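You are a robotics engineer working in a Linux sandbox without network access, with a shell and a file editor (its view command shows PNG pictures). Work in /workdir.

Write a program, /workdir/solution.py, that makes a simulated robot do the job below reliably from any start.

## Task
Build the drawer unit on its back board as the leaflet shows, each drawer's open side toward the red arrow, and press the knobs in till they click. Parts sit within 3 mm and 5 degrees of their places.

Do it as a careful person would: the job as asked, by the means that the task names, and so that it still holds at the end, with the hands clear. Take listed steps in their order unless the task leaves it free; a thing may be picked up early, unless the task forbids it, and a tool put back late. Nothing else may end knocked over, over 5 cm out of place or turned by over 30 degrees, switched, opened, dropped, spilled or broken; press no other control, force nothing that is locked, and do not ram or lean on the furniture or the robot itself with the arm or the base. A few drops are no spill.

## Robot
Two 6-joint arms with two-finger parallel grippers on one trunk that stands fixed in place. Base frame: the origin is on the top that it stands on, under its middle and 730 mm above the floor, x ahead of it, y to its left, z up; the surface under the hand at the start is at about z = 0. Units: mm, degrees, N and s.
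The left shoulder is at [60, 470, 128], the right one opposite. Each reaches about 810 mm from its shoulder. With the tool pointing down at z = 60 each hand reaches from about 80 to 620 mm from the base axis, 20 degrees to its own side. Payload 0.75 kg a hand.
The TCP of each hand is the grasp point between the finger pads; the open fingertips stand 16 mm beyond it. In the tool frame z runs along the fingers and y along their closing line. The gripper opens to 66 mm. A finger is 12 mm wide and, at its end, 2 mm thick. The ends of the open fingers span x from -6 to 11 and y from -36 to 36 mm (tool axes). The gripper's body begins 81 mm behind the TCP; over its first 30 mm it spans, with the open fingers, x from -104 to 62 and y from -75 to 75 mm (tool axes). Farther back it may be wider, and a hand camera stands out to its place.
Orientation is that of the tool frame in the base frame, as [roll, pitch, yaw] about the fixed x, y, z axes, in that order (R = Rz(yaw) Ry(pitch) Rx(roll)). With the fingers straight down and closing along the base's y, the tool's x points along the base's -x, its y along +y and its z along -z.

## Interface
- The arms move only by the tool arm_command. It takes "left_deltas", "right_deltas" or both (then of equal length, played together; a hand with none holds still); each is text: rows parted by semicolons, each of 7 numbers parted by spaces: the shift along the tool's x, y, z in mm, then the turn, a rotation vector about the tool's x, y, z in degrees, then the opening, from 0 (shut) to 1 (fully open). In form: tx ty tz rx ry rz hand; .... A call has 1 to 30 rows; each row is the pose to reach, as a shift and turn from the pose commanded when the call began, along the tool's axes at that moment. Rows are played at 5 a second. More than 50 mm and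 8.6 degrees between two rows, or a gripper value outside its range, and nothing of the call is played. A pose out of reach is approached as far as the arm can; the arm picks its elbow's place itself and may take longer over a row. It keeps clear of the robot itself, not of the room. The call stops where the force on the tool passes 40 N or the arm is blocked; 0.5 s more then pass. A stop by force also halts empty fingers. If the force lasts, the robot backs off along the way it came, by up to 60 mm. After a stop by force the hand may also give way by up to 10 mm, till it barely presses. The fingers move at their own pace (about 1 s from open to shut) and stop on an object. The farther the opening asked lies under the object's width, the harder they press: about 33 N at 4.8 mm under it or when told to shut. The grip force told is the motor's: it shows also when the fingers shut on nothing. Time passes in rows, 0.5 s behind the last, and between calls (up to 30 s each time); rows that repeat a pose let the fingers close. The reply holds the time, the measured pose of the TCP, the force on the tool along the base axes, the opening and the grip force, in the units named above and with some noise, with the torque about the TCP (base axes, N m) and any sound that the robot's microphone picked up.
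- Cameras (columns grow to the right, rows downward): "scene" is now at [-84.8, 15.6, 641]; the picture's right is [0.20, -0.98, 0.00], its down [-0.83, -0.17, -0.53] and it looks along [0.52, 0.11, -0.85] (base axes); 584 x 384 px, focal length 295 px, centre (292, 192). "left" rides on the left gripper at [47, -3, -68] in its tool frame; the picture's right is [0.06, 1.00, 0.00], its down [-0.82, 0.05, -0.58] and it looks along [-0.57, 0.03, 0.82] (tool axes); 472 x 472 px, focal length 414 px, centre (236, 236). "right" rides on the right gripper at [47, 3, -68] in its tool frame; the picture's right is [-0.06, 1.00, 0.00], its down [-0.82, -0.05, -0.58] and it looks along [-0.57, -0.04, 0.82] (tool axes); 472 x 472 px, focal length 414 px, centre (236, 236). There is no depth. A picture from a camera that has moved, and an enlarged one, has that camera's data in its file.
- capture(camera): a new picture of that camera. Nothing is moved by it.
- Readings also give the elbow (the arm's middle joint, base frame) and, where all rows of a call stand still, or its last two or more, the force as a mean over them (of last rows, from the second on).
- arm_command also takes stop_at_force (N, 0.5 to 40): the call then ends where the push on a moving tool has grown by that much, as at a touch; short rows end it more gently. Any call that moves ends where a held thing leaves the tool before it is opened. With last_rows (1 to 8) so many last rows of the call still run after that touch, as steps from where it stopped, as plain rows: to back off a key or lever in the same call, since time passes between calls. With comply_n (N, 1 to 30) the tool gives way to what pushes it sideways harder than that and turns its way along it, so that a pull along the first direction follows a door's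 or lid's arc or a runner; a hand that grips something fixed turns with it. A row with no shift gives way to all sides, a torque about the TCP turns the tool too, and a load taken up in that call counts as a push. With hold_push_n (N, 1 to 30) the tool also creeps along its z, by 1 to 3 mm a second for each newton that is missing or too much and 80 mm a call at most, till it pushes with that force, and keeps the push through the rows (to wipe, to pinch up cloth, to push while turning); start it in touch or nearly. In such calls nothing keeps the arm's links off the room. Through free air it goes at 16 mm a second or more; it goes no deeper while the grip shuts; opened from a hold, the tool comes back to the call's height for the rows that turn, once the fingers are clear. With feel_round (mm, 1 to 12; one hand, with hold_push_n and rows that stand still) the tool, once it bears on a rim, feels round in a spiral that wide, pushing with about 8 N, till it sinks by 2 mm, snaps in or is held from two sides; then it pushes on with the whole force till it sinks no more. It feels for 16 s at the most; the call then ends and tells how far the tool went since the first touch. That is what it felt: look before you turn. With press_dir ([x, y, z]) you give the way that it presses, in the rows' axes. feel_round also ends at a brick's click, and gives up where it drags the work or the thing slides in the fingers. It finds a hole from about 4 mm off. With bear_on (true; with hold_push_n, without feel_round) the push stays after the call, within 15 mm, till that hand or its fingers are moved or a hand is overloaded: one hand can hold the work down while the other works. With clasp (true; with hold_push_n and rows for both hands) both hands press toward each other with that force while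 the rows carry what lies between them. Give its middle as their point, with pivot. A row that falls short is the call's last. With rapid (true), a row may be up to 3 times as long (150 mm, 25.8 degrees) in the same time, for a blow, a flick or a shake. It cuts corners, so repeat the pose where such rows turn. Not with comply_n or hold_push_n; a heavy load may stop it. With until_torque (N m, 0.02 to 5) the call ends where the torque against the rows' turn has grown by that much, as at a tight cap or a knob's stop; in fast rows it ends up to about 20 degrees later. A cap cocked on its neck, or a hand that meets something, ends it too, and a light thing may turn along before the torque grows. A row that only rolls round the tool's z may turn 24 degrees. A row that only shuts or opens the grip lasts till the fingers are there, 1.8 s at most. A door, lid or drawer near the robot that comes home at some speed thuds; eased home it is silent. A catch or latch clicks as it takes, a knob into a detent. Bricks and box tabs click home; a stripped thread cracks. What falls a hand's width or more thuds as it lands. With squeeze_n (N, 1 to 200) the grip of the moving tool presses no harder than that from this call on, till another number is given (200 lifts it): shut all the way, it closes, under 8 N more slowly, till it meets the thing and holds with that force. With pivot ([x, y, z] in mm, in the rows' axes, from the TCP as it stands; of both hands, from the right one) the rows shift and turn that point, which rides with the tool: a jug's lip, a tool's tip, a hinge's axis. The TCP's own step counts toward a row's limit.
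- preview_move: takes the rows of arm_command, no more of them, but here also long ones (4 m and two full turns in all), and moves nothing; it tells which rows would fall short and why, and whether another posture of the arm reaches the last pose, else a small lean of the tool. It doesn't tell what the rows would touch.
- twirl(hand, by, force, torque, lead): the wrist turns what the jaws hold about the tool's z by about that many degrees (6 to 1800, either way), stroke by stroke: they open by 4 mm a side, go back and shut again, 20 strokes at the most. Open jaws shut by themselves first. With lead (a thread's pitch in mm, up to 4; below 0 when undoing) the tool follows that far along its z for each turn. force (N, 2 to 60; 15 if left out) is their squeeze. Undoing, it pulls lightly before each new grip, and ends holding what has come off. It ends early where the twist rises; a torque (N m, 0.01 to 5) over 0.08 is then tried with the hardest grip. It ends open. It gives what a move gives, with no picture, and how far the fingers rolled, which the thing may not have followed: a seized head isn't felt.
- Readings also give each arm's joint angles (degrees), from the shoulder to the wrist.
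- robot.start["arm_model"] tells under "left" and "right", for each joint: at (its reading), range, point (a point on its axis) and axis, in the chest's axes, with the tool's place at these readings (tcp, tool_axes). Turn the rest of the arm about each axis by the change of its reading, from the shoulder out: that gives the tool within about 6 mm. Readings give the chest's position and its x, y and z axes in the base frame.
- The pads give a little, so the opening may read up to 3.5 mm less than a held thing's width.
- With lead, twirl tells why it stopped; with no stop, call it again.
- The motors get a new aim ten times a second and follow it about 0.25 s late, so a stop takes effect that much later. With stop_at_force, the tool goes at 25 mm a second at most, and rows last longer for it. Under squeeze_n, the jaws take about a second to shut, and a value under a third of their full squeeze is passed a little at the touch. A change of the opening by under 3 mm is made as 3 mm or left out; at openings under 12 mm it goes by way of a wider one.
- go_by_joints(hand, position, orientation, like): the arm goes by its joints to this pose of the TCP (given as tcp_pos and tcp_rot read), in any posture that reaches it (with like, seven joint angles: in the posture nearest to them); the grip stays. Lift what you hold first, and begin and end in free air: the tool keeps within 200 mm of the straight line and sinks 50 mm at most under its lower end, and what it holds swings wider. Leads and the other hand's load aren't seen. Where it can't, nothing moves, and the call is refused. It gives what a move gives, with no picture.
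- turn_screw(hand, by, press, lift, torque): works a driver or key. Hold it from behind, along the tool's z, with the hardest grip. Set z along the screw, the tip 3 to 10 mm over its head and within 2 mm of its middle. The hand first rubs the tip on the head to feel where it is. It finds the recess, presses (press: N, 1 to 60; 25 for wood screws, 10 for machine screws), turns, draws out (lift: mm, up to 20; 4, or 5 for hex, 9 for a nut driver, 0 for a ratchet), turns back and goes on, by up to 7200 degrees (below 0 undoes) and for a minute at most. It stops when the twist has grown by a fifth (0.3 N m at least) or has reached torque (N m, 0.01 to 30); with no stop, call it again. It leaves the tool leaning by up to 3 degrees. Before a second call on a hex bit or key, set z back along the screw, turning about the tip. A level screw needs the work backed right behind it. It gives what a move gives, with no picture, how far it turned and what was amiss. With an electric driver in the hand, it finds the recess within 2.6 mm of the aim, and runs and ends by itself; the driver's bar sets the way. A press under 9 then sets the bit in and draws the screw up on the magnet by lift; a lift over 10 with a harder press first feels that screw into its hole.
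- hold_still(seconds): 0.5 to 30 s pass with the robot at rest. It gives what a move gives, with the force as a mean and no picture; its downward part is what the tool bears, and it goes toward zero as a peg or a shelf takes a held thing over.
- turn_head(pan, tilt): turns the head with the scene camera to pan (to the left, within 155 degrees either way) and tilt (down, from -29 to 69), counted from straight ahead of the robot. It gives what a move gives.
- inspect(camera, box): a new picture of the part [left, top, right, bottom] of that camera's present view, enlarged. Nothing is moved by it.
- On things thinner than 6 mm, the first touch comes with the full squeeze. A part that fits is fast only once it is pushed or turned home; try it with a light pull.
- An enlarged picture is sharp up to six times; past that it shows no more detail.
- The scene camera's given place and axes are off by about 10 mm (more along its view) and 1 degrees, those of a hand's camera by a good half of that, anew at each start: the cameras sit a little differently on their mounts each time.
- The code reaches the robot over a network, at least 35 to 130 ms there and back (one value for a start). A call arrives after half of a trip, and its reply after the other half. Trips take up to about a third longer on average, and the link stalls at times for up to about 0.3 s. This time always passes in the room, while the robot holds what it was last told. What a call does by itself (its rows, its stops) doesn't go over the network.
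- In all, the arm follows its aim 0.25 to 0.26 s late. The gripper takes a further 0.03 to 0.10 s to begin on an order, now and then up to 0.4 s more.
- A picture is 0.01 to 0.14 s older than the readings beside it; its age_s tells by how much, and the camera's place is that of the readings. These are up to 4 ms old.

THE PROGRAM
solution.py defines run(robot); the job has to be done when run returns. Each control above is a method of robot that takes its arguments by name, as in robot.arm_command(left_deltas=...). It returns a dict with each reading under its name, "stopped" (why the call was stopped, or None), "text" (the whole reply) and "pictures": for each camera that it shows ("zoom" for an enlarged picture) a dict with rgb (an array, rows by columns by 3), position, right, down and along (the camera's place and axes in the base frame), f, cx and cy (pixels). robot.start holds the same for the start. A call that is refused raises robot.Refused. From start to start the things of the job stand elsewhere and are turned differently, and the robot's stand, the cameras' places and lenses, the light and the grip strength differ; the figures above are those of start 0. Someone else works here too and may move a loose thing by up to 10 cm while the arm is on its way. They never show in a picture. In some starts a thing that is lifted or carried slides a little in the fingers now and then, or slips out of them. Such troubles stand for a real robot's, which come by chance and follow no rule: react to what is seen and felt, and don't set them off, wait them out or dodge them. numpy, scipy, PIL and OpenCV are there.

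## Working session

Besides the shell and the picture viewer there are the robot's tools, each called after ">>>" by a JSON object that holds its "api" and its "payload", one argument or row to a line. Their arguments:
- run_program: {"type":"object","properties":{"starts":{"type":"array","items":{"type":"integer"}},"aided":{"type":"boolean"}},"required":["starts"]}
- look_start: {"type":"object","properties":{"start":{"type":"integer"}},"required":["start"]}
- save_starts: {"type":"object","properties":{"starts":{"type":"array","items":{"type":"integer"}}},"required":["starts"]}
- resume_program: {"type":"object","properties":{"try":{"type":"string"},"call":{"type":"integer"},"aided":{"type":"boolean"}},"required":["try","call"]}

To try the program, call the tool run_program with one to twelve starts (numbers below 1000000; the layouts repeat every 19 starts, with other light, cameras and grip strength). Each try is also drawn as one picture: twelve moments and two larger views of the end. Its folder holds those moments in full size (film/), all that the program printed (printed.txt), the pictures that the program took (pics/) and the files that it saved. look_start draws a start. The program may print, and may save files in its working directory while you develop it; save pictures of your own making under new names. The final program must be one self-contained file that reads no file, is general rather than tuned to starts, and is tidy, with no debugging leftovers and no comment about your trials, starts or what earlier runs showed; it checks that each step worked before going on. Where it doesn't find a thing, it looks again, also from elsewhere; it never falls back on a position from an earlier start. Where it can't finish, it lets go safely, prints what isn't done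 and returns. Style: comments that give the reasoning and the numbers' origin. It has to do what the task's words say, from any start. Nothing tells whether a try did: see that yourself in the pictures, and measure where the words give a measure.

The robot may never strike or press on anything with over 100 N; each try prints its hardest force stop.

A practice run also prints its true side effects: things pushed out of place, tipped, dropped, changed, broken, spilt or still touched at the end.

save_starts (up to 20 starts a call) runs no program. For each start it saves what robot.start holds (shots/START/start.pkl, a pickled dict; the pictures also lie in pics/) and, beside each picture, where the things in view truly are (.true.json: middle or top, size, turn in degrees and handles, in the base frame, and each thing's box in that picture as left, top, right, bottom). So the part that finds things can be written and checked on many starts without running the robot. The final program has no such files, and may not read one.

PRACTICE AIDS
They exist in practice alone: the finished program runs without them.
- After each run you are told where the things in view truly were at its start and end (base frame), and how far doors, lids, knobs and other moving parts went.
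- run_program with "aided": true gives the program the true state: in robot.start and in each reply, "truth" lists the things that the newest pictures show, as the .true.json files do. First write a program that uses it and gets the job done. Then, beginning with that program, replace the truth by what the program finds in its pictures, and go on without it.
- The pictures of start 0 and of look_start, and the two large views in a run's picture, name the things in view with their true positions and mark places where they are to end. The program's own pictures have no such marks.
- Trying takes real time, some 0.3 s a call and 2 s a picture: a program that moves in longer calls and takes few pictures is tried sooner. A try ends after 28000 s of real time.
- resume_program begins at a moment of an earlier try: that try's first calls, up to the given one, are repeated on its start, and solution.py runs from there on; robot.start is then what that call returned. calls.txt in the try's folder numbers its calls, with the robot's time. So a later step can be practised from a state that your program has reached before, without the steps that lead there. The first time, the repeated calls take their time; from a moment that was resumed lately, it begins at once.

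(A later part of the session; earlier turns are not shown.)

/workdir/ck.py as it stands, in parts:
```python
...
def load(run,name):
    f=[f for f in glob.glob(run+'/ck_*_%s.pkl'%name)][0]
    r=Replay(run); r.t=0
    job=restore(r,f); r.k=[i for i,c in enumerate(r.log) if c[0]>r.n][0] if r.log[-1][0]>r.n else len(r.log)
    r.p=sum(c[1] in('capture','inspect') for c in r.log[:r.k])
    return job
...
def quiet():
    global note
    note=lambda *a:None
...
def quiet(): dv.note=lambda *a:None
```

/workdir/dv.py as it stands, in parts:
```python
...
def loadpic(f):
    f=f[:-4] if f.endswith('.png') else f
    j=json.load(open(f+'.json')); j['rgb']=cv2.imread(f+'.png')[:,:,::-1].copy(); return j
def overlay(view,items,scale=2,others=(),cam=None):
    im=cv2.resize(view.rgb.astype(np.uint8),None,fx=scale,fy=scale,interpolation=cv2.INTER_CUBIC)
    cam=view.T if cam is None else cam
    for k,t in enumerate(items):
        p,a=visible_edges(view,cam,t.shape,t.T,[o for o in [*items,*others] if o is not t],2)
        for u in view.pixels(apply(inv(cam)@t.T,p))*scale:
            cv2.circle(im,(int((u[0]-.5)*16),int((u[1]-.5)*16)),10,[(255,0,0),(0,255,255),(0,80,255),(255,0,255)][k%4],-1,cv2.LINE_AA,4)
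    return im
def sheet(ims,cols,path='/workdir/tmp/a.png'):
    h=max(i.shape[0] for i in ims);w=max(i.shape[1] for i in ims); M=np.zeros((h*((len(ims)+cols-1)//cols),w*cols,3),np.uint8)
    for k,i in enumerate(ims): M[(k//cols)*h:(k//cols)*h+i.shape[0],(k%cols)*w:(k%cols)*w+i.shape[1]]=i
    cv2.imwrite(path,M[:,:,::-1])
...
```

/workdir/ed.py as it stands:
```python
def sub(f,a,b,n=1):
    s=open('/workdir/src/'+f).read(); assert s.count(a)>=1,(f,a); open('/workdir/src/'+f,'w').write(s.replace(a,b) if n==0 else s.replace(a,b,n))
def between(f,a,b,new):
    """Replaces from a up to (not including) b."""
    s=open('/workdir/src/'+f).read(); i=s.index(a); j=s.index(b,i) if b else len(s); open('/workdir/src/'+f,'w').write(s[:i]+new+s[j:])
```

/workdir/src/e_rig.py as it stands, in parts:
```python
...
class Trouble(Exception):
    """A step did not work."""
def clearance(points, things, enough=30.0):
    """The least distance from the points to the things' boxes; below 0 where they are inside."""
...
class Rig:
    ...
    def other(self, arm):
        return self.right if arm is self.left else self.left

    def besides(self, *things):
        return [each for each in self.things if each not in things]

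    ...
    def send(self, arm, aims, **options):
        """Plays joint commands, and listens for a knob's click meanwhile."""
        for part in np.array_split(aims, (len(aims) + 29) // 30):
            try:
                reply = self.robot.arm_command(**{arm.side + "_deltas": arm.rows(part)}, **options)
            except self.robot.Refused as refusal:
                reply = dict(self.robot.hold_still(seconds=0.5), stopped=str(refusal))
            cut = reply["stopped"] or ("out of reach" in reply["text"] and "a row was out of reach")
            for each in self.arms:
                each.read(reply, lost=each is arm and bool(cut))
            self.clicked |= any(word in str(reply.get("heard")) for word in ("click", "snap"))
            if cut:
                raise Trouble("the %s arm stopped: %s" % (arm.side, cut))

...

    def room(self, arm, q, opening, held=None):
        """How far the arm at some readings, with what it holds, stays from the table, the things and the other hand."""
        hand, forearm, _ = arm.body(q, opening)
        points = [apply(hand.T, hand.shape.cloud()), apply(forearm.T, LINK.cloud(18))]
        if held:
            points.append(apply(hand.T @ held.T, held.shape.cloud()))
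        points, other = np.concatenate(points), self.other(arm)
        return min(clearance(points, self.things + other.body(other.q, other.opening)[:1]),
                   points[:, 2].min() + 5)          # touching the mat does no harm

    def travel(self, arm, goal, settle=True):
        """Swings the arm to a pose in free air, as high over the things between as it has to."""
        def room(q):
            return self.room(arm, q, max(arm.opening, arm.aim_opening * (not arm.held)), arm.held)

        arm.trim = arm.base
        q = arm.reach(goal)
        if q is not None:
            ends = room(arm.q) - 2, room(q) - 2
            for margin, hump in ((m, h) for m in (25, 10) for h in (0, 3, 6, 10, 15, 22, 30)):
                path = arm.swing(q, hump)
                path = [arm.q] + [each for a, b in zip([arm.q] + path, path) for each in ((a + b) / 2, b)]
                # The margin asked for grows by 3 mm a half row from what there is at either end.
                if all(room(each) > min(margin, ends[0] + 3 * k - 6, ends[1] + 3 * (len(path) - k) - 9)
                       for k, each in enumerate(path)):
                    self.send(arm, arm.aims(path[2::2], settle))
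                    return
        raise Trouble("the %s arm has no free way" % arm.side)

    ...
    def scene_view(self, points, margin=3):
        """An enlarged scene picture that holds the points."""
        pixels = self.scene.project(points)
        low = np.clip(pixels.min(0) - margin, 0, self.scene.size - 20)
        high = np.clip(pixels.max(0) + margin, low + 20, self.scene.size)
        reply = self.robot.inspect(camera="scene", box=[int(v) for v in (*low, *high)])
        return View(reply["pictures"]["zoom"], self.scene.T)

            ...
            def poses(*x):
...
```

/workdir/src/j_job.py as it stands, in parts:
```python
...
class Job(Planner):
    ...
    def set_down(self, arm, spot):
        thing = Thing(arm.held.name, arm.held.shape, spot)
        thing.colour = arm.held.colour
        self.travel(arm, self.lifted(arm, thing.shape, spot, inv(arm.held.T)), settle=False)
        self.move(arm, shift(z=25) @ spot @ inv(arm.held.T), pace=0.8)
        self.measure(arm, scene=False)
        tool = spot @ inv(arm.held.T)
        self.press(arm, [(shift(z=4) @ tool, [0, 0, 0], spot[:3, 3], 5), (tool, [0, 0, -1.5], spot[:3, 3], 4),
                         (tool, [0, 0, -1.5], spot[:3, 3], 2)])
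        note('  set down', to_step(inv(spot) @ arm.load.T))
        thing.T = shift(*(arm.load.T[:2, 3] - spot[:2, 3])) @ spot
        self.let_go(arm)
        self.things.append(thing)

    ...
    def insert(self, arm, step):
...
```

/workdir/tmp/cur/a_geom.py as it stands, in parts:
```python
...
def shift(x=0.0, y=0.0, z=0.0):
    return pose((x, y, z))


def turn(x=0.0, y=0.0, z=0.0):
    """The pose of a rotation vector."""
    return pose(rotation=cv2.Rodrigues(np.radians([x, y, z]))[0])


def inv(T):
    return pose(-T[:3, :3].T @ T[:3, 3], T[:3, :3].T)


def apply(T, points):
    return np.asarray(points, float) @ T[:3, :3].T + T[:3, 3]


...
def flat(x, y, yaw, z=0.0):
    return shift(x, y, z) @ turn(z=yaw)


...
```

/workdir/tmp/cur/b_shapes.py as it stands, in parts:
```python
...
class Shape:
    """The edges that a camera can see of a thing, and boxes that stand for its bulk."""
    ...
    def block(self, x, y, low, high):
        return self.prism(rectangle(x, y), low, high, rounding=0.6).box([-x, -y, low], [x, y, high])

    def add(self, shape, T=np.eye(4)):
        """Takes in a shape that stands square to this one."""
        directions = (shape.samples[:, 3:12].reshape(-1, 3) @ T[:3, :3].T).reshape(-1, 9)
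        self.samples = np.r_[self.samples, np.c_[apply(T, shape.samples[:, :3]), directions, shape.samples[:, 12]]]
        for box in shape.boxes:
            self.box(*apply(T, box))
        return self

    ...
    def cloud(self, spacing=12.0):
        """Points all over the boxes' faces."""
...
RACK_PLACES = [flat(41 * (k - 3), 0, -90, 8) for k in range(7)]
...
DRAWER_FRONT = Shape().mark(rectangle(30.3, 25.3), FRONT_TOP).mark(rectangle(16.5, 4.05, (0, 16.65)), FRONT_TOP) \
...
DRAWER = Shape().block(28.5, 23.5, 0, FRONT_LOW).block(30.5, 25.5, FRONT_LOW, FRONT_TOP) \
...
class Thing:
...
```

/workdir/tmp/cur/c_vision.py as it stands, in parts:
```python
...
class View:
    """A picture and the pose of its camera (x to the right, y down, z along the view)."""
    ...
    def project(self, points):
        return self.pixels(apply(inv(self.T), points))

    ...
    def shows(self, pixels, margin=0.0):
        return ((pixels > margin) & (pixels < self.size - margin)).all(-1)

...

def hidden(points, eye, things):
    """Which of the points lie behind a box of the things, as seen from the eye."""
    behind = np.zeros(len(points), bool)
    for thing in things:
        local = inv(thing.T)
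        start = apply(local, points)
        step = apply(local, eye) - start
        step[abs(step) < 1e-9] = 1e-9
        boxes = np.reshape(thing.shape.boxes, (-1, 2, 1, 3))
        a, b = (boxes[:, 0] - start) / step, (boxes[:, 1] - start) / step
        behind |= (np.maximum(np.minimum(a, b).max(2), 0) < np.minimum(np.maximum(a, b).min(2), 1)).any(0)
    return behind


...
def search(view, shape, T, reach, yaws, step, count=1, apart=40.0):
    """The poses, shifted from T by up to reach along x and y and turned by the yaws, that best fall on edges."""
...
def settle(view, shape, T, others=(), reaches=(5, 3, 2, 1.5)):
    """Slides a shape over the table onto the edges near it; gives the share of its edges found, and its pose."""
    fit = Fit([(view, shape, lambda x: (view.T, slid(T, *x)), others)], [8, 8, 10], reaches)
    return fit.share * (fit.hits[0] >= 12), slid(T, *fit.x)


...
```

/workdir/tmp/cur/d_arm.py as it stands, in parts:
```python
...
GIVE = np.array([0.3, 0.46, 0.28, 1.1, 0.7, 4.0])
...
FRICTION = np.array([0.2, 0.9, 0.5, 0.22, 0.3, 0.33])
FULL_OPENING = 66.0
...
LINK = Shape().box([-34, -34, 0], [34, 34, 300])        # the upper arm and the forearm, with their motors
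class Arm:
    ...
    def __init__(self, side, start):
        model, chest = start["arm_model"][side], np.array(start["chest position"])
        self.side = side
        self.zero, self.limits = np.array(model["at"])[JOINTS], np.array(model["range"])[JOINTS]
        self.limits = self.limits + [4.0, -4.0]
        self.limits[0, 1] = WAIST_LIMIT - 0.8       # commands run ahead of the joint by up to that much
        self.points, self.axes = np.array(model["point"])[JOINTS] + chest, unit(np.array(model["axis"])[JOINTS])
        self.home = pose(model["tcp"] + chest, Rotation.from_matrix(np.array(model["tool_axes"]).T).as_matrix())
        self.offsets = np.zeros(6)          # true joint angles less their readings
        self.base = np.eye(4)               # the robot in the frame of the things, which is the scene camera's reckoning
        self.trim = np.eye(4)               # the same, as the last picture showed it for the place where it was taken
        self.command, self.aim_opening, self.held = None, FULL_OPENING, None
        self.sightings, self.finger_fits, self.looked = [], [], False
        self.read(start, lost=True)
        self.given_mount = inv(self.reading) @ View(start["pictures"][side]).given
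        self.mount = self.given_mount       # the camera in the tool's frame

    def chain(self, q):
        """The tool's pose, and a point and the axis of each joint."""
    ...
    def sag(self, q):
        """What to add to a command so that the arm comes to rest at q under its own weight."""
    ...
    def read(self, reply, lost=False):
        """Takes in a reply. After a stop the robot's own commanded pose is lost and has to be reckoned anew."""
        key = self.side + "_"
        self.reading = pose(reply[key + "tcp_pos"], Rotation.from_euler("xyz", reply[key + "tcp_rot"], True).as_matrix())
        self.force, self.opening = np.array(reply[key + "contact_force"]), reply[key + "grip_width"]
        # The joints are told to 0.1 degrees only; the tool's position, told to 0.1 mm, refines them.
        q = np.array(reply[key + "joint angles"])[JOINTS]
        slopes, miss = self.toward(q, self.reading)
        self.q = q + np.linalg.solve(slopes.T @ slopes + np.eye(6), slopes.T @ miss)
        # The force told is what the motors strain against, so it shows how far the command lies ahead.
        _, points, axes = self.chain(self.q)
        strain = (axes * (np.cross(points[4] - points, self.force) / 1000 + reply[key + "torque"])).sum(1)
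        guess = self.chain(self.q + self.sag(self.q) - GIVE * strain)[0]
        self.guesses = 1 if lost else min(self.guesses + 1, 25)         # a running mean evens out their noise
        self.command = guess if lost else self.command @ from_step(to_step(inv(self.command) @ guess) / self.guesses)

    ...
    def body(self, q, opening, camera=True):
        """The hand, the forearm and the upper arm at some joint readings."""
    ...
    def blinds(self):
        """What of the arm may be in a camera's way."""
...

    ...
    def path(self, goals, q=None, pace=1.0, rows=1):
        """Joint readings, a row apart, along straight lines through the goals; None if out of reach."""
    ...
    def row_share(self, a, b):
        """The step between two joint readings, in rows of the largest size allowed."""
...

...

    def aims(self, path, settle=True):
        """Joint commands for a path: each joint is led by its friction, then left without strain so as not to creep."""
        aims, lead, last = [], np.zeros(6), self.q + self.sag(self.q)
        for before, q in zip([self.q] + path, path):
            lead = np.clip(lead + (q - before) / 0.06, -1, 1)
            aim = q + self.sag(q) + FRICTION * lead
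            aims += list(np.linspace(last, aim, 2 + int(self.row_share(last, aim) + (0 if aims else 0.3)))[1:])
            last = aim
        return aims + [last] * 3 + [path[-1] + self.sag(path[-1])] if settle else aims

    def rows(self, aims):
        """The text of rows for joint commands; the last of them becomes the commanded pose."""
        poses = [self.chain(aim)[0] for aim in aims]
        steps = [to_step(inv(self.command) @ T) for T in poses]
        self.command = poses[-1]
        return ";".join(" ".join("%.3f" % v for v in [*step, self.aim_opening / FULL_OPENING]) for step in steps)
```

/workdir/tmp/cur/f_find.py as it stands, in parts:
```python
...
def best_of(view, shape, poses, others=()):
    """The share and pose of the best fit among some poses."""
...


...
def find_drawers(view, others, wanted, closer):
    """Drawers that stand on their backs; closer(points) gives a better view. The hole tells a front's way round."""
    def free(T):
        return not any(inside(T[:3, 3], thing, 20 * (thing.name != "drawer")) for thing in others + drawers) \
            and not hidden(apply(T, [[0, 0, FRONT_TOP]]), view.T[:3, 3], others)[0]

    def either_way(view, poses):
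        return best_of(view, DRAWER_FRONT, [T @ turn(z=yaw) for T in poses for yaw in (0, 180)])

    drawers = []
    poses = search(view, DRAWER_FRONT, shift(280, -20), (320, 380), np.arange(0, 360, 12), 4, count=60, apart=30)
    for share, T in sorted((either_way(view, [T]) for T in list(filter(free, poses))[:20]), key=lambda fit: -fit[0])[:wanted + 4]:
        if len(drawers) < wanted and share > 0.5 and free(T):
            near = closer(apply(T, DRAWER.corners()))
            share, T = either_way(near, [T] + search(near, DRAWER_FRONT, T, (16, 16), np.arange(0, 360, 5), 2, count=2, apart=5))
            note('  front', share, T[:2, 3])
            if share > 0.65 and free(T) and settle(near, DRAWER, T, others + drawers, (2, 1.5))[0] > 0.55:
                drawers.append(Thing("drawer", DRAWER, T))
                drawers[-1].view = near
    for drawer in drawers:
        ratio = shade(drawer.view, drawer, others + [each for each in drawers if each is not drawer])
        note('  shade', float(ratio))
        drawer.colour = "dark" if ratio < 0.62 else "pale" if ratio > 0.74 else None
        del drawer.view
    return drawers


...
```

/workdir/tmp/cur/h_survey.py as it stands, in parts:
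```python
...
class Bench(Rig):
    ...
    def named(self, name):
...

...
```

View /workdir/tmp/a.png

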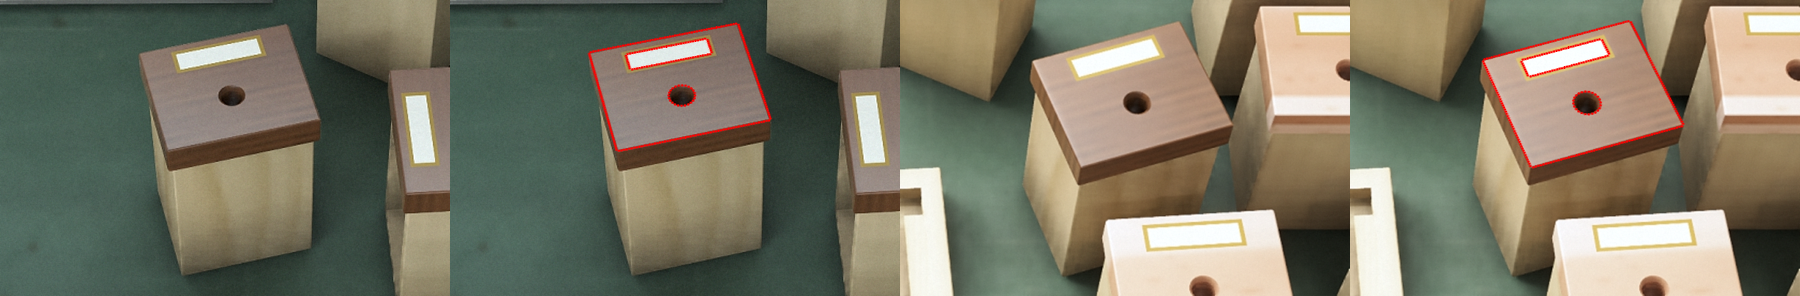

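```bash
cd /workdir && cat > tmp/r4.py <<'EOF'
import sys; sys.path.insert(0,'/workdir')
from ck import *
import re
quiet()
def small(p,f):
    k=min(1,f/p['f']); q=dict(p); h,w=p['rgb'].shape[:2]; W,H=round(w*k),round(h*k)
    q['rgb']=cv2.resize(p['rgb'],(W,H),interpolation=cv2.INTER_AREA); q['f']=p['f']*W/w; q['cx']=p['cx']*W/w; q['cy']=p['cy']*H/h; return q
for run in ('runs/019_start5','runs/019_start14','runs/019_start15','runs/019_start2','runs/017_start0','runs/017_start12'):
    job=load(run,'ready'); r=job.robot
    fr=[l for l in open(run+'/notes.txt').read().split('checkpoint ready')[0].split('\n') if l.startswith('  front')]
    pics=[(c[0],f) for c,f in zip([c for c in r.log if c[1] in('capture','inspect')],r.files) if c[1]=='inspect' and 9<c[0]<r.n]
    pics=[(n,loadpic(f)) for n,f in pics]; pics=[(n,p) for n,p in pics if p['f']>1800]
    seen=[];out=[]
    for l in fr:
        xy=np.array([float(x) for x in re.findall(r'-?\d+\.?\d*',l)[1:3]])
        if any(np.linalg.norm(xy-s)<5 for s in seen): continue
        seen.append(xy)
        n,p=min(pics,key=lambda a:np.linalg.norm(View(a[1],job.scene.T).project([*xy,44])-[292,192]))
        res=[]
        for f in (9999,1300,950):
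            v=View(small(p,f),job.scene.T); T=flat(*xy,0)
            c=search(v,DRAWER_FRONT,T,(4,4),np.arange(0,360,5),2,count=2,apart=3)
            sh,T=best_of(v,DRAWER_FRONT,[t@turn(z=y) for t in c for y in (0,180)])
            res.append('%.2f/%.2f'%(sh,settle(v,DRAWER,T,job.besides(*[d for d in job.things if np.linalg.norm(d.T[:2,3]-xy)<25]),(2,1.5))[0]) if T is not None else '-')
        out.append(' '.join(res))
    print(run[-7:],' | '.join(out))
EOF
python3 tmp/r4.py
```

```text
_start5 0.78/0.86 0.88/0.88 0.99/1.00 | 0.82/0.94 0.99/0.98 0.98/0.96 | 0.88/0.84 0.89/0.91 0.99/0.95 | 0.96/0.91 0.97/0.96 0.94/0.95 | 0.66/0.74 0.76/0.82 0.93/0.92 | 0.55/0.75 0.96/0.94 1.00/0.98 | 0.41/0.21 0.40/0.23 0.48/0.22 | 0.56/0.25 0.43/0.24 0.54/0.30 | 0.36/0.27 0.38/0.28 0.43/0.28 | 0.47/0.28 0.51/0.32 0.62/0.39 | 0.35/0.43 0.36/0.40 0.43/0.45 | 0.17/0.07 0.25/0.13 0.27/0.13 | 0.50/0.27 0.50/0.32 0.61/0.30
start14 0.90/0.79 0.96/0.90 0.95/0.92 | 0.99/0.90 0.99/0.94 0.99/0.95 | 0.82/0.76 0.90/0.91 0.98/0.97 | 0.93/0.83 0.97/0.95 0.95/0.97 | 0.64/0.76 0.90/0.84 0.97/0.97 | 0.82/0.74 1.00/0.91 1.00/0.92 | 0.46/0.23 0.48/0.23 0.45/0.23 | 0.45/0.38 0.54/0.58 0.68/0.58 | 0.31/0.21 0.37/0.24 0.36/0.29 | 0.33/0.13 0.37/0.14 0.39/0.19 | 0.38/0.24 0.49/0.36 0.51/0.34
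start15 0.79/0.80 1.00/0.98 1.00/1.00 | 0.92/0.83 0.95/0.93 0.97/0.96 | 0.95/0.75 0.98/0.93 0.99/0.95 | 0.80/0.87 0.91/0.93 0.99/0.95 | 0.71/0.80 0.80/0.80 0.92/0.87 | 0.67/0.68 0.88/0.87 0.88/0.90
_start2 0.89/0.80 0.98/0.94 0.99/0.96 | 0.93/0.91 0.96/0.92 0.97/0.95 | 0.87/0.82 1.00/0.97 1.00/0.98 | 0.79/0.92 0.99/0.96 0.99/1.00 | 0.92/0.88 0.98/0.97 0.99/0.98 | 0.37/0.34 0.44/0.33 0.45/0.53 | 0.17/0.09 0.31/0.14 0.28/0.11 | 0.38/0.18 0.29/0.21 0.37/0.20 | 0.25/0.15 0.23/0.16 0.24/0.16 | 0.34/0.28 0.36/0.31 0.37/0.31 | 0.34/0.16 0.32/0.12 0.38/0.16 | 0.66/0.84 0.83/0.94 0.90/0.95
_start0 1.00/0.99 0.97/0.98 0.96/1.00 | 0.94/0.87 0.98/0.97 0.97/0.95 | 0.81/0.94 0.98/0.98 0.98/0.99 | 0.96/0.97 0.97/0.98 0.99/0.99 | 0.79/0.92 0.94/0.96 0.99/0.98 | 0.88/0.89 0.99/0.97 0.99/0.99
start12 0.91/0.83 1.00/0.99 1.00/1.00 | 0.99/0.88 1.00/0.93 1.00/0.92 | 0.97/0.85 0.97/0.82 0.95/0.95 | 0.80/0.83 0.97/0.95 0.96/0.97 | 0.85/0.80 0.94/0.92 0.91/0.92 | 0.85/0.75 0.84/0.87 0.91/0.97
```

```bash
cd /workdir && python3 - <<'EOF'
from ed import *
between('d_arm.py','    def aims(self','    def rows(self','''    def aims(self, path, settle=True):
        """Joint commands for a path: each joint is led by its friction, then left without strain so as not to creep."""
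        aims, lead = [], np.zeros(6)
        for before, q in zip([self.q] + path, path):
            lead = np.clip(lead + (q - before) / 0.06, -1, 1)
            aims.append(q + self.sag(q) + FRICTION * lead)
        return aims + [aims[-1]] * 3 + [path[-1] + self.sag(path[-1])] if settle else aims

    def spaced(self, aims):
        """The same commands, with more between those that lie too far apart for one row."""
        spaced = []
        for last, aim in zip([self.aim] + aims, aims):
            spaced += list(np.linspace(last, aim, 2 + int(self.row_share(last, aim) + (0 if spaced else 0.3)))[1:])
        return spaced

''')
sub('d_arm.py','        self.command = poses[-1]\n','        self.aim, self.command = aims[-1], poses[-1]\n')
sub('d_arm.py','''        guess = self.chain(self.q + self.sag(self.q) - GIVE * strain)[0]
''','''        aim = self.q + self.sag(self.q) - GIVE * strain
        self.aim, guess = aim if lost else self.aim, self.chain(aim)[0]
''')
sub('d_arm.py','self.command, self.aim_opening, self.held = None, FULL_OPENING, None','self.aim, self.command = None, None     # the last command, as joint angles and as the pose that the robot keeps\n        self.aim_opening, self.held = FULL_OPENING, None')
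sub('e_rig.py','''        for part in np.array_split(aims,''','''        aims = arm.spaced(aims)
        for part in np.array_split(aims,''')
between('e_rig.py','    def room(self','    def travel(self','''    def room(self, arm, q, opening, held=None, more=()):
        """How far the arm at some readings, with what it holds, stays from the table and the things."""
        hand, forearm, _ = arm.body(q, opening)
        points = [apply(hand.T, hand.shape.cloud()), apply(forearm.T, LINK.cloud(18))]
        if held:
            points.append(apply(hand.T @ held.T, held.shape.cloud()))
        points = np.concatenate(points)
        return min(clearance(points, [*self.things, *more]), points[:, 2].min() + 5)        # touching the mat does no harm

''')
sub('e_rig.py','''            return self.room(arm, q, max(arm.opening, arm.aim_opening * (not arm.held)), arm.held)

        arm.trim = arm.base
''','''            return self.room(arm, q, max(arm.opening, arm.aim_opening * (not arm.held)), arm.held, other_hand)

        arm.trim, other_hand = arm.base, self.other(arm).blinds[:1]
''')
sub('e_rig.py','''        return View(reply["pictures"]["zoom"], self.scene.T)''','''        # Enlarged more than to about 0.6 mm a pixel, faint edges are too soft to be found.
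        return View(shrunk(reply["pictures"]["zoom"], 1100), self.scene.T)''')
sub('c_vision.py','''def hidden(points''','''def shrunk(picture, f):
    """The picture, scaled down if its focal length is over f."""
    scale = min(1.0, f / picture["f"])
    rgb = cv2.resize(np.ascontiguousarray(picture["rgb"]), None, fx=scale, fy=scale, interpolation=cv2.INTER_AREA)
    return dict(picture, rgb=rgb, **{key: picture[key] * scale for key in ("f", "cx", "cy")})


def hidden(points''')
sub('f_find.py','if share > 0.65 and free(T) and settle(near, DRAWER, T, others + drawers, (2, 1.5))[0] > 0.55:','if share > 0.72 and free(T) and settle(near, DRAWER, T, others + drawers, (2, 1.5))[0] > 0.65:')
sub('j_job.py','''        thing.T = shift(*(arm.load.T[:2, 3] - spot[:2, 3])) @ spot
''','''        if arm.load.T[2, 3] > spot[2, 3] + 6:
            raise Trouble("something is in the way where the %s was to be set down" % thing.name)
        thing.T = shift(*(arm.load.T[:2, 3] - spot[:2, 3])) @ spot
''')
EOF
cat > tmp/r5.py <<'EOF'
import sys; sys.path.insert(0,'/workdir')
from ck import *
quiet()
job=load('runs/019_start2','ready'); r=job.robot
pics=[(c[0],f) for c,f in zip([c for c in r.log if c[1] in('capture','inspect')],r.files) if c[1]=='inspect' and c[0]<12]
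T=job.named('cross board')[0].T@inv(RACK_PLACES[3])
R=Shape()
for s in (1,-1): R.add(Shape().block(140,10,0,30),shift(0,s*35))
ims=[]
for n,f in pics:
    v=View(loadpic(f),job.scene.T)
    if v.shows(v.project(T[:3,3]),100): ims.append(overlay(v,[Thing('',R,T)],1.5))
# empty rack
n,f=[(c[0],f) for c,f in zip([c for c in r.log if c[1] in('capture','inspect')],r.files) if c[1]=='inspect' and c[0]>420][1]
v=View(loadpic(f),job.scene.T); im=overlay(v,[Thing('',R,T)],4); c=(v.project(T[:3,3])*4).astype(int); ims.append(im[max(0,c[1]-288):c[1]+288,max(0,c[0]-300):c[0]+400])
sheet(ims,2)
EOF
python3 tmp/r5.py; python3 -c "
import cv2,numpy as np
a=np.zeros((384,584,3),np.uint8); a[100,200]=255
b=cv2.resize(a.astype(np.float32),None,fx=0.413,fy=0.413,interpolation=cv2.INTER_AREA)[...,0]; y,x=np.indices(b.shape); print(b.shape,((x+.5)*b).sum()/b.sum(),200.5*.413)
a[:]=0; a[300:340,500:540]=255
b=cv2.resize(a.astype(np.float32),None,fx=0.413,fy=0.413,interpolation=cv2.INTER_AREA)[...,0]; print(((x+.5)*b).sum()/b.sum(),520*.413,((y+.5)*b).sum()/b.sum(),320*.413)"
```

```text
(159, 241) 82.53147722345851 82.8065
214.75302551904255 214.76 132.16464821402587 132.16
```

View /workdir/tmp/a.png

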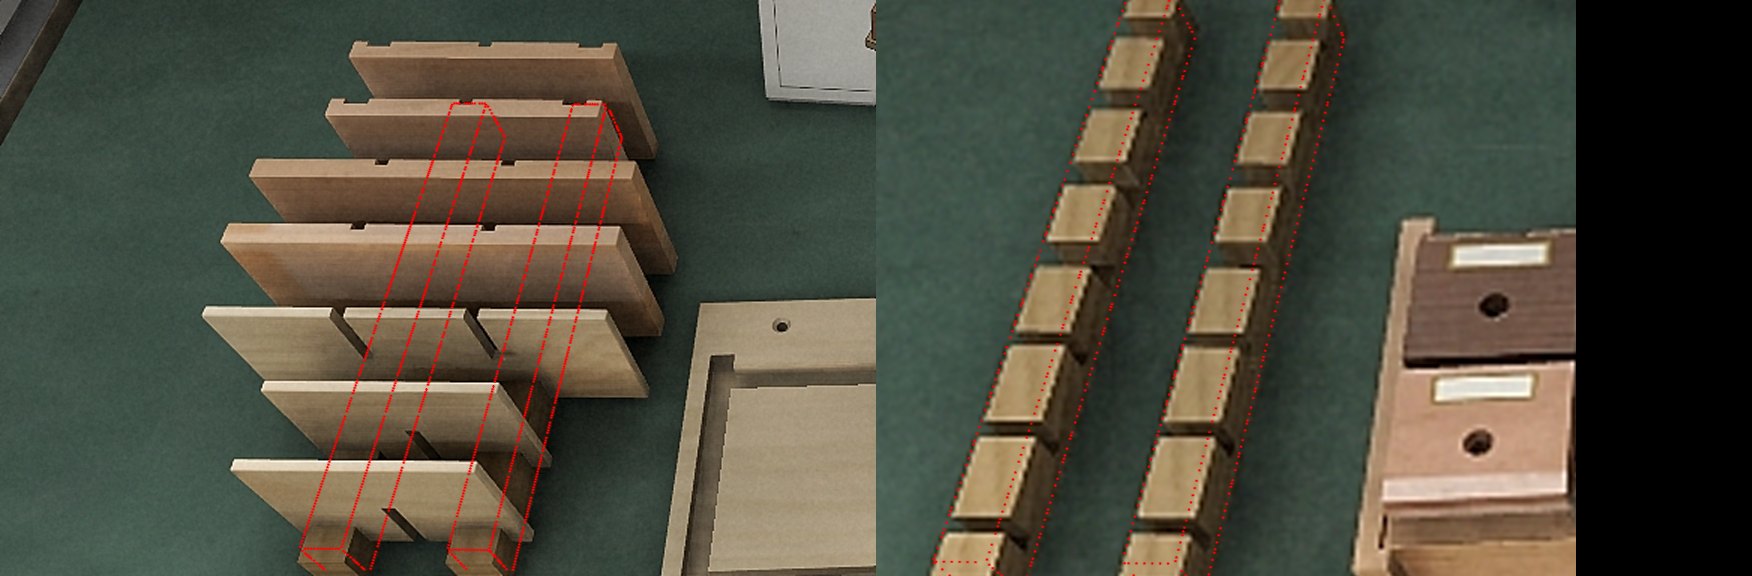

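```bash
cd /workdir && wc -l src/*.py && cat build.sh exp.py && cat src/a_geom.py src/b_shapes.py
```

```text
    68 src/a_geom.py
   202 src/b_shapes.py
   259 src/c_vision.py
   234 src/d_arm.py
   260 src/e_rig.py
    82 src/f_find.py
   169 src/g_kinds.py
   153 src/h_survey.py
   151 src/i_plan.py
   368 src/j_job.py
  1946 total
#!/bin/bash
# build.sh [exp.py]: with an argument, a development build
cd /workdir
if [ -n "$1" ]; then cat src/[a-y]_*.py devrec.py "$1" > solution.py; else cat src/[a-z]_*.py > solution.py; fi
python3 -m py_compile solution.py && wc -l solution.py
def go(robot):
    job=Job(robot); job.prepare(); checkpoint(robot,'ready',job)
    for k,step in enumerate(STEPS[:15]):
        job.do(step); checkpoint(robot,'s%d'%k,job)
from collections import namedtuple
from functools import lru_cache

import numpy as np
import cv2
from scipy.ndimage import gaussian_filter1d
from scipy.optimize import least_squares
from scipy.spatial.transform import Rotation

# ---------------------------------------------------------------- poses
# A pose is a 4 x 4 matrix; lengths are in mm, angles in degrees.


def pose(position=(0, 0, 0), rotation=np.eye(3)):
    T = np.eye(4)
    T[:3, :3], T[:3, 3] = rotation, position
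    return T


def shift(x=0.0, y=0.0, z=0.0):
    return pose((x, y, z))


def turn(x=0.0, y=0.0, z=0.0):
    """The pose of a rotation vector."""
    return pose(rotation=cv2.Rodrigues(np.radians([x, y, z]))[0])


def inv(T):
    return pose(-T[:3, :3].T @ T[:3, 3], T[:3, :3].T)


def apply(T, points):
    return np.asarray(points, float) @ T[:3, :3].T + T[:3, 3]


def to_step(T):
    """Shift and rotation vector of a pose, as six numbers."""
    return np.r_[T[:3, 3], Rotation.from_matrix(T[:3, :3]).as_rotvec(degrees=True)]


def from_step(step):
    return shift(*step[:3]) @ turn(*step[3:])


def unit(v):
    v = np.asarray(v, float)
    return v / np.maximum(np.linalg.norm(v, axis=-1, keepdims=True), 1e-12)


def wrap(angle):
    return (angle + 180.0) % 360.0 - 180.0


def heading(T):
    return np.degrees(np.arctan2(T[1, 0], T[0, 0]))


def lean(T):
    """How far the z axis of a pose stands off the vertical."""
    return np.degrees(np.arccos(np.clip(T[2, 2], -1, 1)))


def flat(x, y, yaw, z=0.0):
    return shift(x, y, z) @ turn(z=yaw)


DOWN = turn(y=180)      # the tool pointing down, its camera looking along the base's x


# ---------------------------------------------------------------- the kit's shapes
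class Shape:
    """The edges that a camera can see of a thing, and boxes that stand for its bulk."""

    def __init__(self):
        self.samples = np.zeros((0, 13))    # point, direction, the two faces' normals, rounding (-1: smooth)
        self.boxes = []

    def edge(self, a, b, first, second, rounding=0.0, margin=1.2, spacing=1.5):
        a, b = np.array(a, float), np.array(b, float)
        length = np.linalg.norm(b - a)
        margin = min(margin, 0.35 * length)
        along = np.linspace(margin, length - margin, max(5, int(length / spacing)))
        rest = np.r_[unit(b - a), first, second, rounding]
        rows = np.c_[a + along[:, None] * rest[:3], np.tile(rest, (len(along), 1))]
        self.samples = np.r_[self.samples, rows]
        return self

    def prism(self, outline, low, high, frame=np.eye(4), rounding=0.0):
        """The edges of an anticlockwise outline, drawn out along the frame's z."""
        corners = np.array(outline, float)
        sides = unit(np.roll(corners, -1, 0) - corners)
        normals = np.c_[sides[:, 1], -sides[:, 0], 0 * sides[:, 0]] @ frame[:3, :3].T
        for i, (a, b) in enumerate(zip(corners, np.roll(corners, -1, 0))):
            for z, up in ((low, -1), (high, 1)):
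                self.edge(apply(frame, [*a, z]), apply(frame, [*b, z]), normals[i], up * frame[:3, 2], rounding)
            if sides[i - 1, 0] * sides[i, 1] > sides[i - 1, 1] * sides[i, 0]:       # an outer corner
                self.edge(apply(frame, [*a, low]), apply(frame, [*a, high]), normals[i - 1], normals[i], rounding)
        return self

    def mark(self, outline, z):
        """A figure that is painted on a face that looks up."""
        for a, b in zip(outline, outline[1:] + outline[:1]):
            self.edge([*a, z], [*b, z], UP, UP, margin=0.8, spacing=1.0)
        return self

    def ring(self, x, y, z, radius, count=24):
        angles = np.radians(np.arange(count) * 360 / count)
        out, zero = np.c_[np.cos(angles), np.sin(angles), 0 * angles], np.zeros((count, 1))
        rows = np.c_[[x, y, z] + radius * out, np.cross(UP, out), zero + UP, zero + UP, zero]
        self.samples = np.r_[self.samples, rows]
        return self

    def lathe(self, profile, count=36):
        """A body turned about z from (radius, z) corners. Its lengthwise edges count only as outlines."""
        corners = np.array(profile, float)
        sides = unit(np.diff(corners, axis=0))
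        normals = np.r_[[-UP], np.c_[sides[:, 1], 0 * sides[:, 1], -sides[:, 0]], [UP]]
        points = np.c_[corners[:, 0], 0 * corners[:, 0], corners[:, 1]]
        section, before, after = Shape(), turn(z=-180 / count), turn(z=180 / count)
        for k, point in enumerate(points):
            if k and sides[k - 1, 1] > 0:
                section.edge(points[k - 1], point, apply(before, normals[k]), apply(after, normals[k]), -1, 0.5, 0.8)
            if np.cross(normals[k + 1], normals[k])[1] > 0:     # an outer corner
                section.samples = np.r_[section.samples, [[*point, 0, 1, 0, *normals[k], *normals[k + 1], 0]]]
        for k in range(count):
            turned = apply(turn(z=k * 360 / count), section.samples[:, :12].reshape(-1, 3)).reshape(-1, 12)
            self.samples = np.r_[self.samples, np.c_[turned, section.samples[:, 12]]]
        return self

    def box(self, low, high):
        self.boxes.append(np.sort(np.array([low, high], float), axis=0))
        return self

    def block(self, x, y, low, high):
        return self.prism(rectangle(x, y), low, high, rounding=0.6).box([-x, -y, low], [x, y, high])

    def add(self, shape, T=np.eye(4)):
        """Takes in a shape that stands square to this one."""
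        directions = (shape.samples[:, 3:12].reshape(-1, 3) @ T[:3, :3].T).reshape(-1, 9)
        self.samples = np.r_[self.samples, np.c_[apply(T, shape.samples[:, :3]), directions, shape.samples[:, 12]]]
        for box in shape.boxes:
            self.box(*apply(T, box))
        return self

    @lru_cache(maxsize=None)
    def corners(self):
        return np.array([[box[i, 0], box[j, 1], box[k, 2]] for box in self.boxes for i, j, k in np.ndindex(2, 2, 2)])

    @lru_cache(maxsize=None)
    def cloud(self, spacing=12.0):
        """Points all over the boxes' faces."""
        points = []
        for low, high in self.boxes:
            counts = np.ceil((high - low) / spacing).astype(int)
            grid = np.indices(counts + 1).reshape(3, -1).T / counts
            points.append(low + (high - low) * grid[((grid == 0) | (grid == 1)).any(1)])
        return np.concatenate(points)


def rectangle(x, y, middle=(0, 0)):
    return [(middle[0] + i * x, middle[1] + j * y) for i, j in ((-1, -1), (1, -1), (1, 1), (-1, 1))]


UP = np.array([0.0, 0.0, 1.0])

# All sizes were measured on the kit's parts in enlarged pictures. The unit's frame lies on the back
# board's upper face, in the middle between the grooves: x along the cross boards, y toward the arrow.
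BACK_THICK, GROOVE_DEPTH, WALL_TOP = 18.0, 8.0, 75.0
SIDE_X, CROSS_Y, DIVIDER_X = 99.0, 57.0, 32.0
PLAY = 0.25             # on each side of a board in its groove


def back_board_shape():
    shape = Shape().prism(rectangle(115, 92.5, (0, 12.5)), -BACK_THICK, 0, rounding=0.6)
    inner, outer, end = SIDE_X - 6 - PLAY, SIDE_X + 6 + PLAY, 71 + PLAY
    near, far = CROSS_Y - 6 - PLAY, CROSS_Y + 6 + PLAY
    for s in (1, -1):
        shape.edge([s * outer, -end, 0], [s * outer, end, 0], UP, [-s, 0, 0])
        shape.edge([s * inner, -near, 0], [s * inner, near, 0], UP, [s, 0, 0])
        shape.edge([-inner, s * near, 0], [inner, s * near, 0], UP, [0, s, 0])
        shape.edge([-inner, s * far, 0], [inner, s * far, 0], UP, [0, -s, 0])
        for t in (1, -1):
            shape.edge([s * inner, t * end, 0], [s * outer, t * end, 0], UP, [0, -t, 0])
            shape.edge([s * inner, t * far, 0], [s * inner, t * end, 0], UP, [s, 0, 0])
        shape.box([s * outer, -80, -GROOVE_DEPTH], [s * 115, 105, 0])
        shape.box([-inner, s * far, -GROOVE_DEPTH], [inner, s * end, 0])
    shape.box([-115, end, -GROOVE_DEPTH], [115, 105, 0]).box([-115, -80, -GROOVE_DEPTH], [115, -end, 0])
    shape.box([-inner, -near, -GROOVE_DEPTH], [inner, near, 0])
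    shape.box([-115, -80, -BACK_THICK], [115, 105, -GROOVE_DEPTH])
    return shape.mark([(-17.3, 76.5), (17.3, 76.5), (0, 97.7)], 0)


# A board's frame lies in the middle of its lower edge: x along it, z up, its grooves on the side of +y.
def grooved_shape(length, grooves):
    outline = [(-length / 2, -6), (length / 2, -6), (length / 2, 6)]
    for middle, width in sorted(grooves, reverse=True):
        a, b = middle + width / 2 + PLAY, middle - width / 2 - PLAY
        outline += [(a, 6), (a, 2.25), (b, 2.25), (b, 6)]
    shape = Shape().prism(outline + [(-length / 2, 6)], 0, 83, rounding=0.6)
    ends = [p[0] for p in outline[2:] if p[1] == 6] + [-length / 2]
    for a, b in zip(ends[::2], ends[1::2]):
        shape.box([a, 2.25, 0], [b, 6, 83])
    return shape.box([-length / 2, -6, 0], [length / 2, 2.25, 83])


def divider_shape(length, slots, from_top):
    """A 6 mm board with slots through half its height."""
    half, lower, upper, shape = length / 2, [], [], Shape()
    cuts = [x + s * (3 + PLAY) for x in slots for s in (-1, 1)]
    for a, b in zip(cuts[::2], cuts[1::2]):
        if from_top:
            upper = [(b, 75), (b, 37.25), (a, 37.25), (a, 75)] + upper
        else:
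            lower += [(a, 0), (a, 37.75), (b, 37.75), (b, 0)]
    for a, b in zip([-half] + cuts[1::2], cuts[::2] + [half]):
        shape.box([a, -3, 0], [b, 3, 75])
    shape.box([-half, -3, 0 if from_top else 37.75], [half, 3, 37.25 if from_top else 75])
    outline = [(-half, 0)] + lower + [(half, 0), (half, 75)] + upper + [(-half, 75)]
    return shape.prism(outline, -3, 3, turn(x=90), rounding=0.6)


BACK_BOARD = back_board_shape()
SIDE_BOARD = grooved_shape(142, [(-CROSS_Y, 12), (0, 6), (CROSS_Y, 12)])
CROSS_BOARD = grooved_shape(193, [(-DIVIDER_X, 6), (DIVIDER_X, 6)])
LONG_DIVIDER = divider_shape(193, [-DIVIDER_X, DIVIDER_X], True)
SHORT_DIVIDER = divider_shape(109, [0], False)

# The rack holds the boards upright, 8 mm above the table and 41 mm apart.
RACK_ORDER = [("short divider", SHORT_DIVIDER)] * 2 + [("long divider", LONG_DIVIDER)] \
    + [("cross board", CROSS_BOARD)] * 2 + [("side board", SIDE_BOARD)] * 2
RACK_PLACES = [flat(41 * (k - 3), 0, -90, 8) for k in range(7)]
RACK = Shape()
for (_, board), place in zip(RACK_ORDER, RACK_PLACES):
    RACK.add(board, place)

# A drawer stands on its back, with its front up; its label and its open side lie toward +y.
FRONT_LOW, FRONT_TOP, HOLE_Y = 75.5, 88.5, -5.0
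DRAWER_FRONT = Shape().mark(rectangle(30.3, 25.3), FRONT_TOP).mark(rectangle(16.5, 4.05, (0, 16.65)), FRONT_TOP) \
    .ring(0, HOLE_Y, FRONT_TOP, 5.1)
DRAWER = Shape().block(28.5, 23.5, 0, FRONT_LOW).block(30.5, 25.5, FRONT_LOW, FRONT_TOP) \
    .mark(rectangle(16.5, 4.05, (0, 16.65)), FRONT_TOP).ring(0, HOLE_Y, FRONT_TOP, 5.1)

# A knob's frame lies at the tip of its 8 mm peg, z toward its head.
PEG, KNOB_TOP, KNOB_RADIUS = 8.0, 26.0, 9.0
KNOB = Shape().lathe([(3, 0), (4, 1), (4, 8), (6, 8), (5, 14), (8, 14), (9, 15), (9, 24), (7, 26)]) \
    .box([-6.3, -6.3, 15], [6.3, 6.3, 25]).box([-8.3, -3.4, 15], [8.3, 3.4, 25]).box([-3.4, -8.3, 15], [3.4, 8.3, 25]) \
    .box([-2.8, -2.8, 1], [2.8, 2.8, 15])
LYING = shift(z=KNOB_RADIUS) @ turn(y=-90) @ shift(z=-13)       # a knob on its side, its peg toward +x
STANDING = shift(z=10)                                          # a knob in the strip

# What stands about: the knobs' strip, the tray of the kit next door, the leaflet and the cameras' pole.
STRIP = Shape().block(145, 16, 0, 17)
for k in range(6):
    STRIP.ring(50 * k - 125, 0, 17, 5.2)
TRAY = Shape().block(130, 55, 0, 23).box([-120, -45, 23], [120, 45, 42])
LEAFLET_LEAN = turn(y=30)
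LEAFLET = Shape().prism(rectangle(0.5, 211, (0.5, 0)), 0, 305).box([0, -211, 0], [1, 211, 305])
POLE = Shape().box([-48, -48, 0], [48, 48, 20])
for z in range(0, 400, 80):         # it leans back to the head's axis, 160 mm behind its foot
    POLE.box([-45 - 0.27 * z, -25, z], [25 - 0.27 * z, 25, z + 80])


class Thing:
    def __init__(self, name, shape, T):
        self.name, self.shape, self.T, self.colour = name, shape, T, None

    @property
    def corners(self):
        return apply(self.T, self.shape.corners())
```

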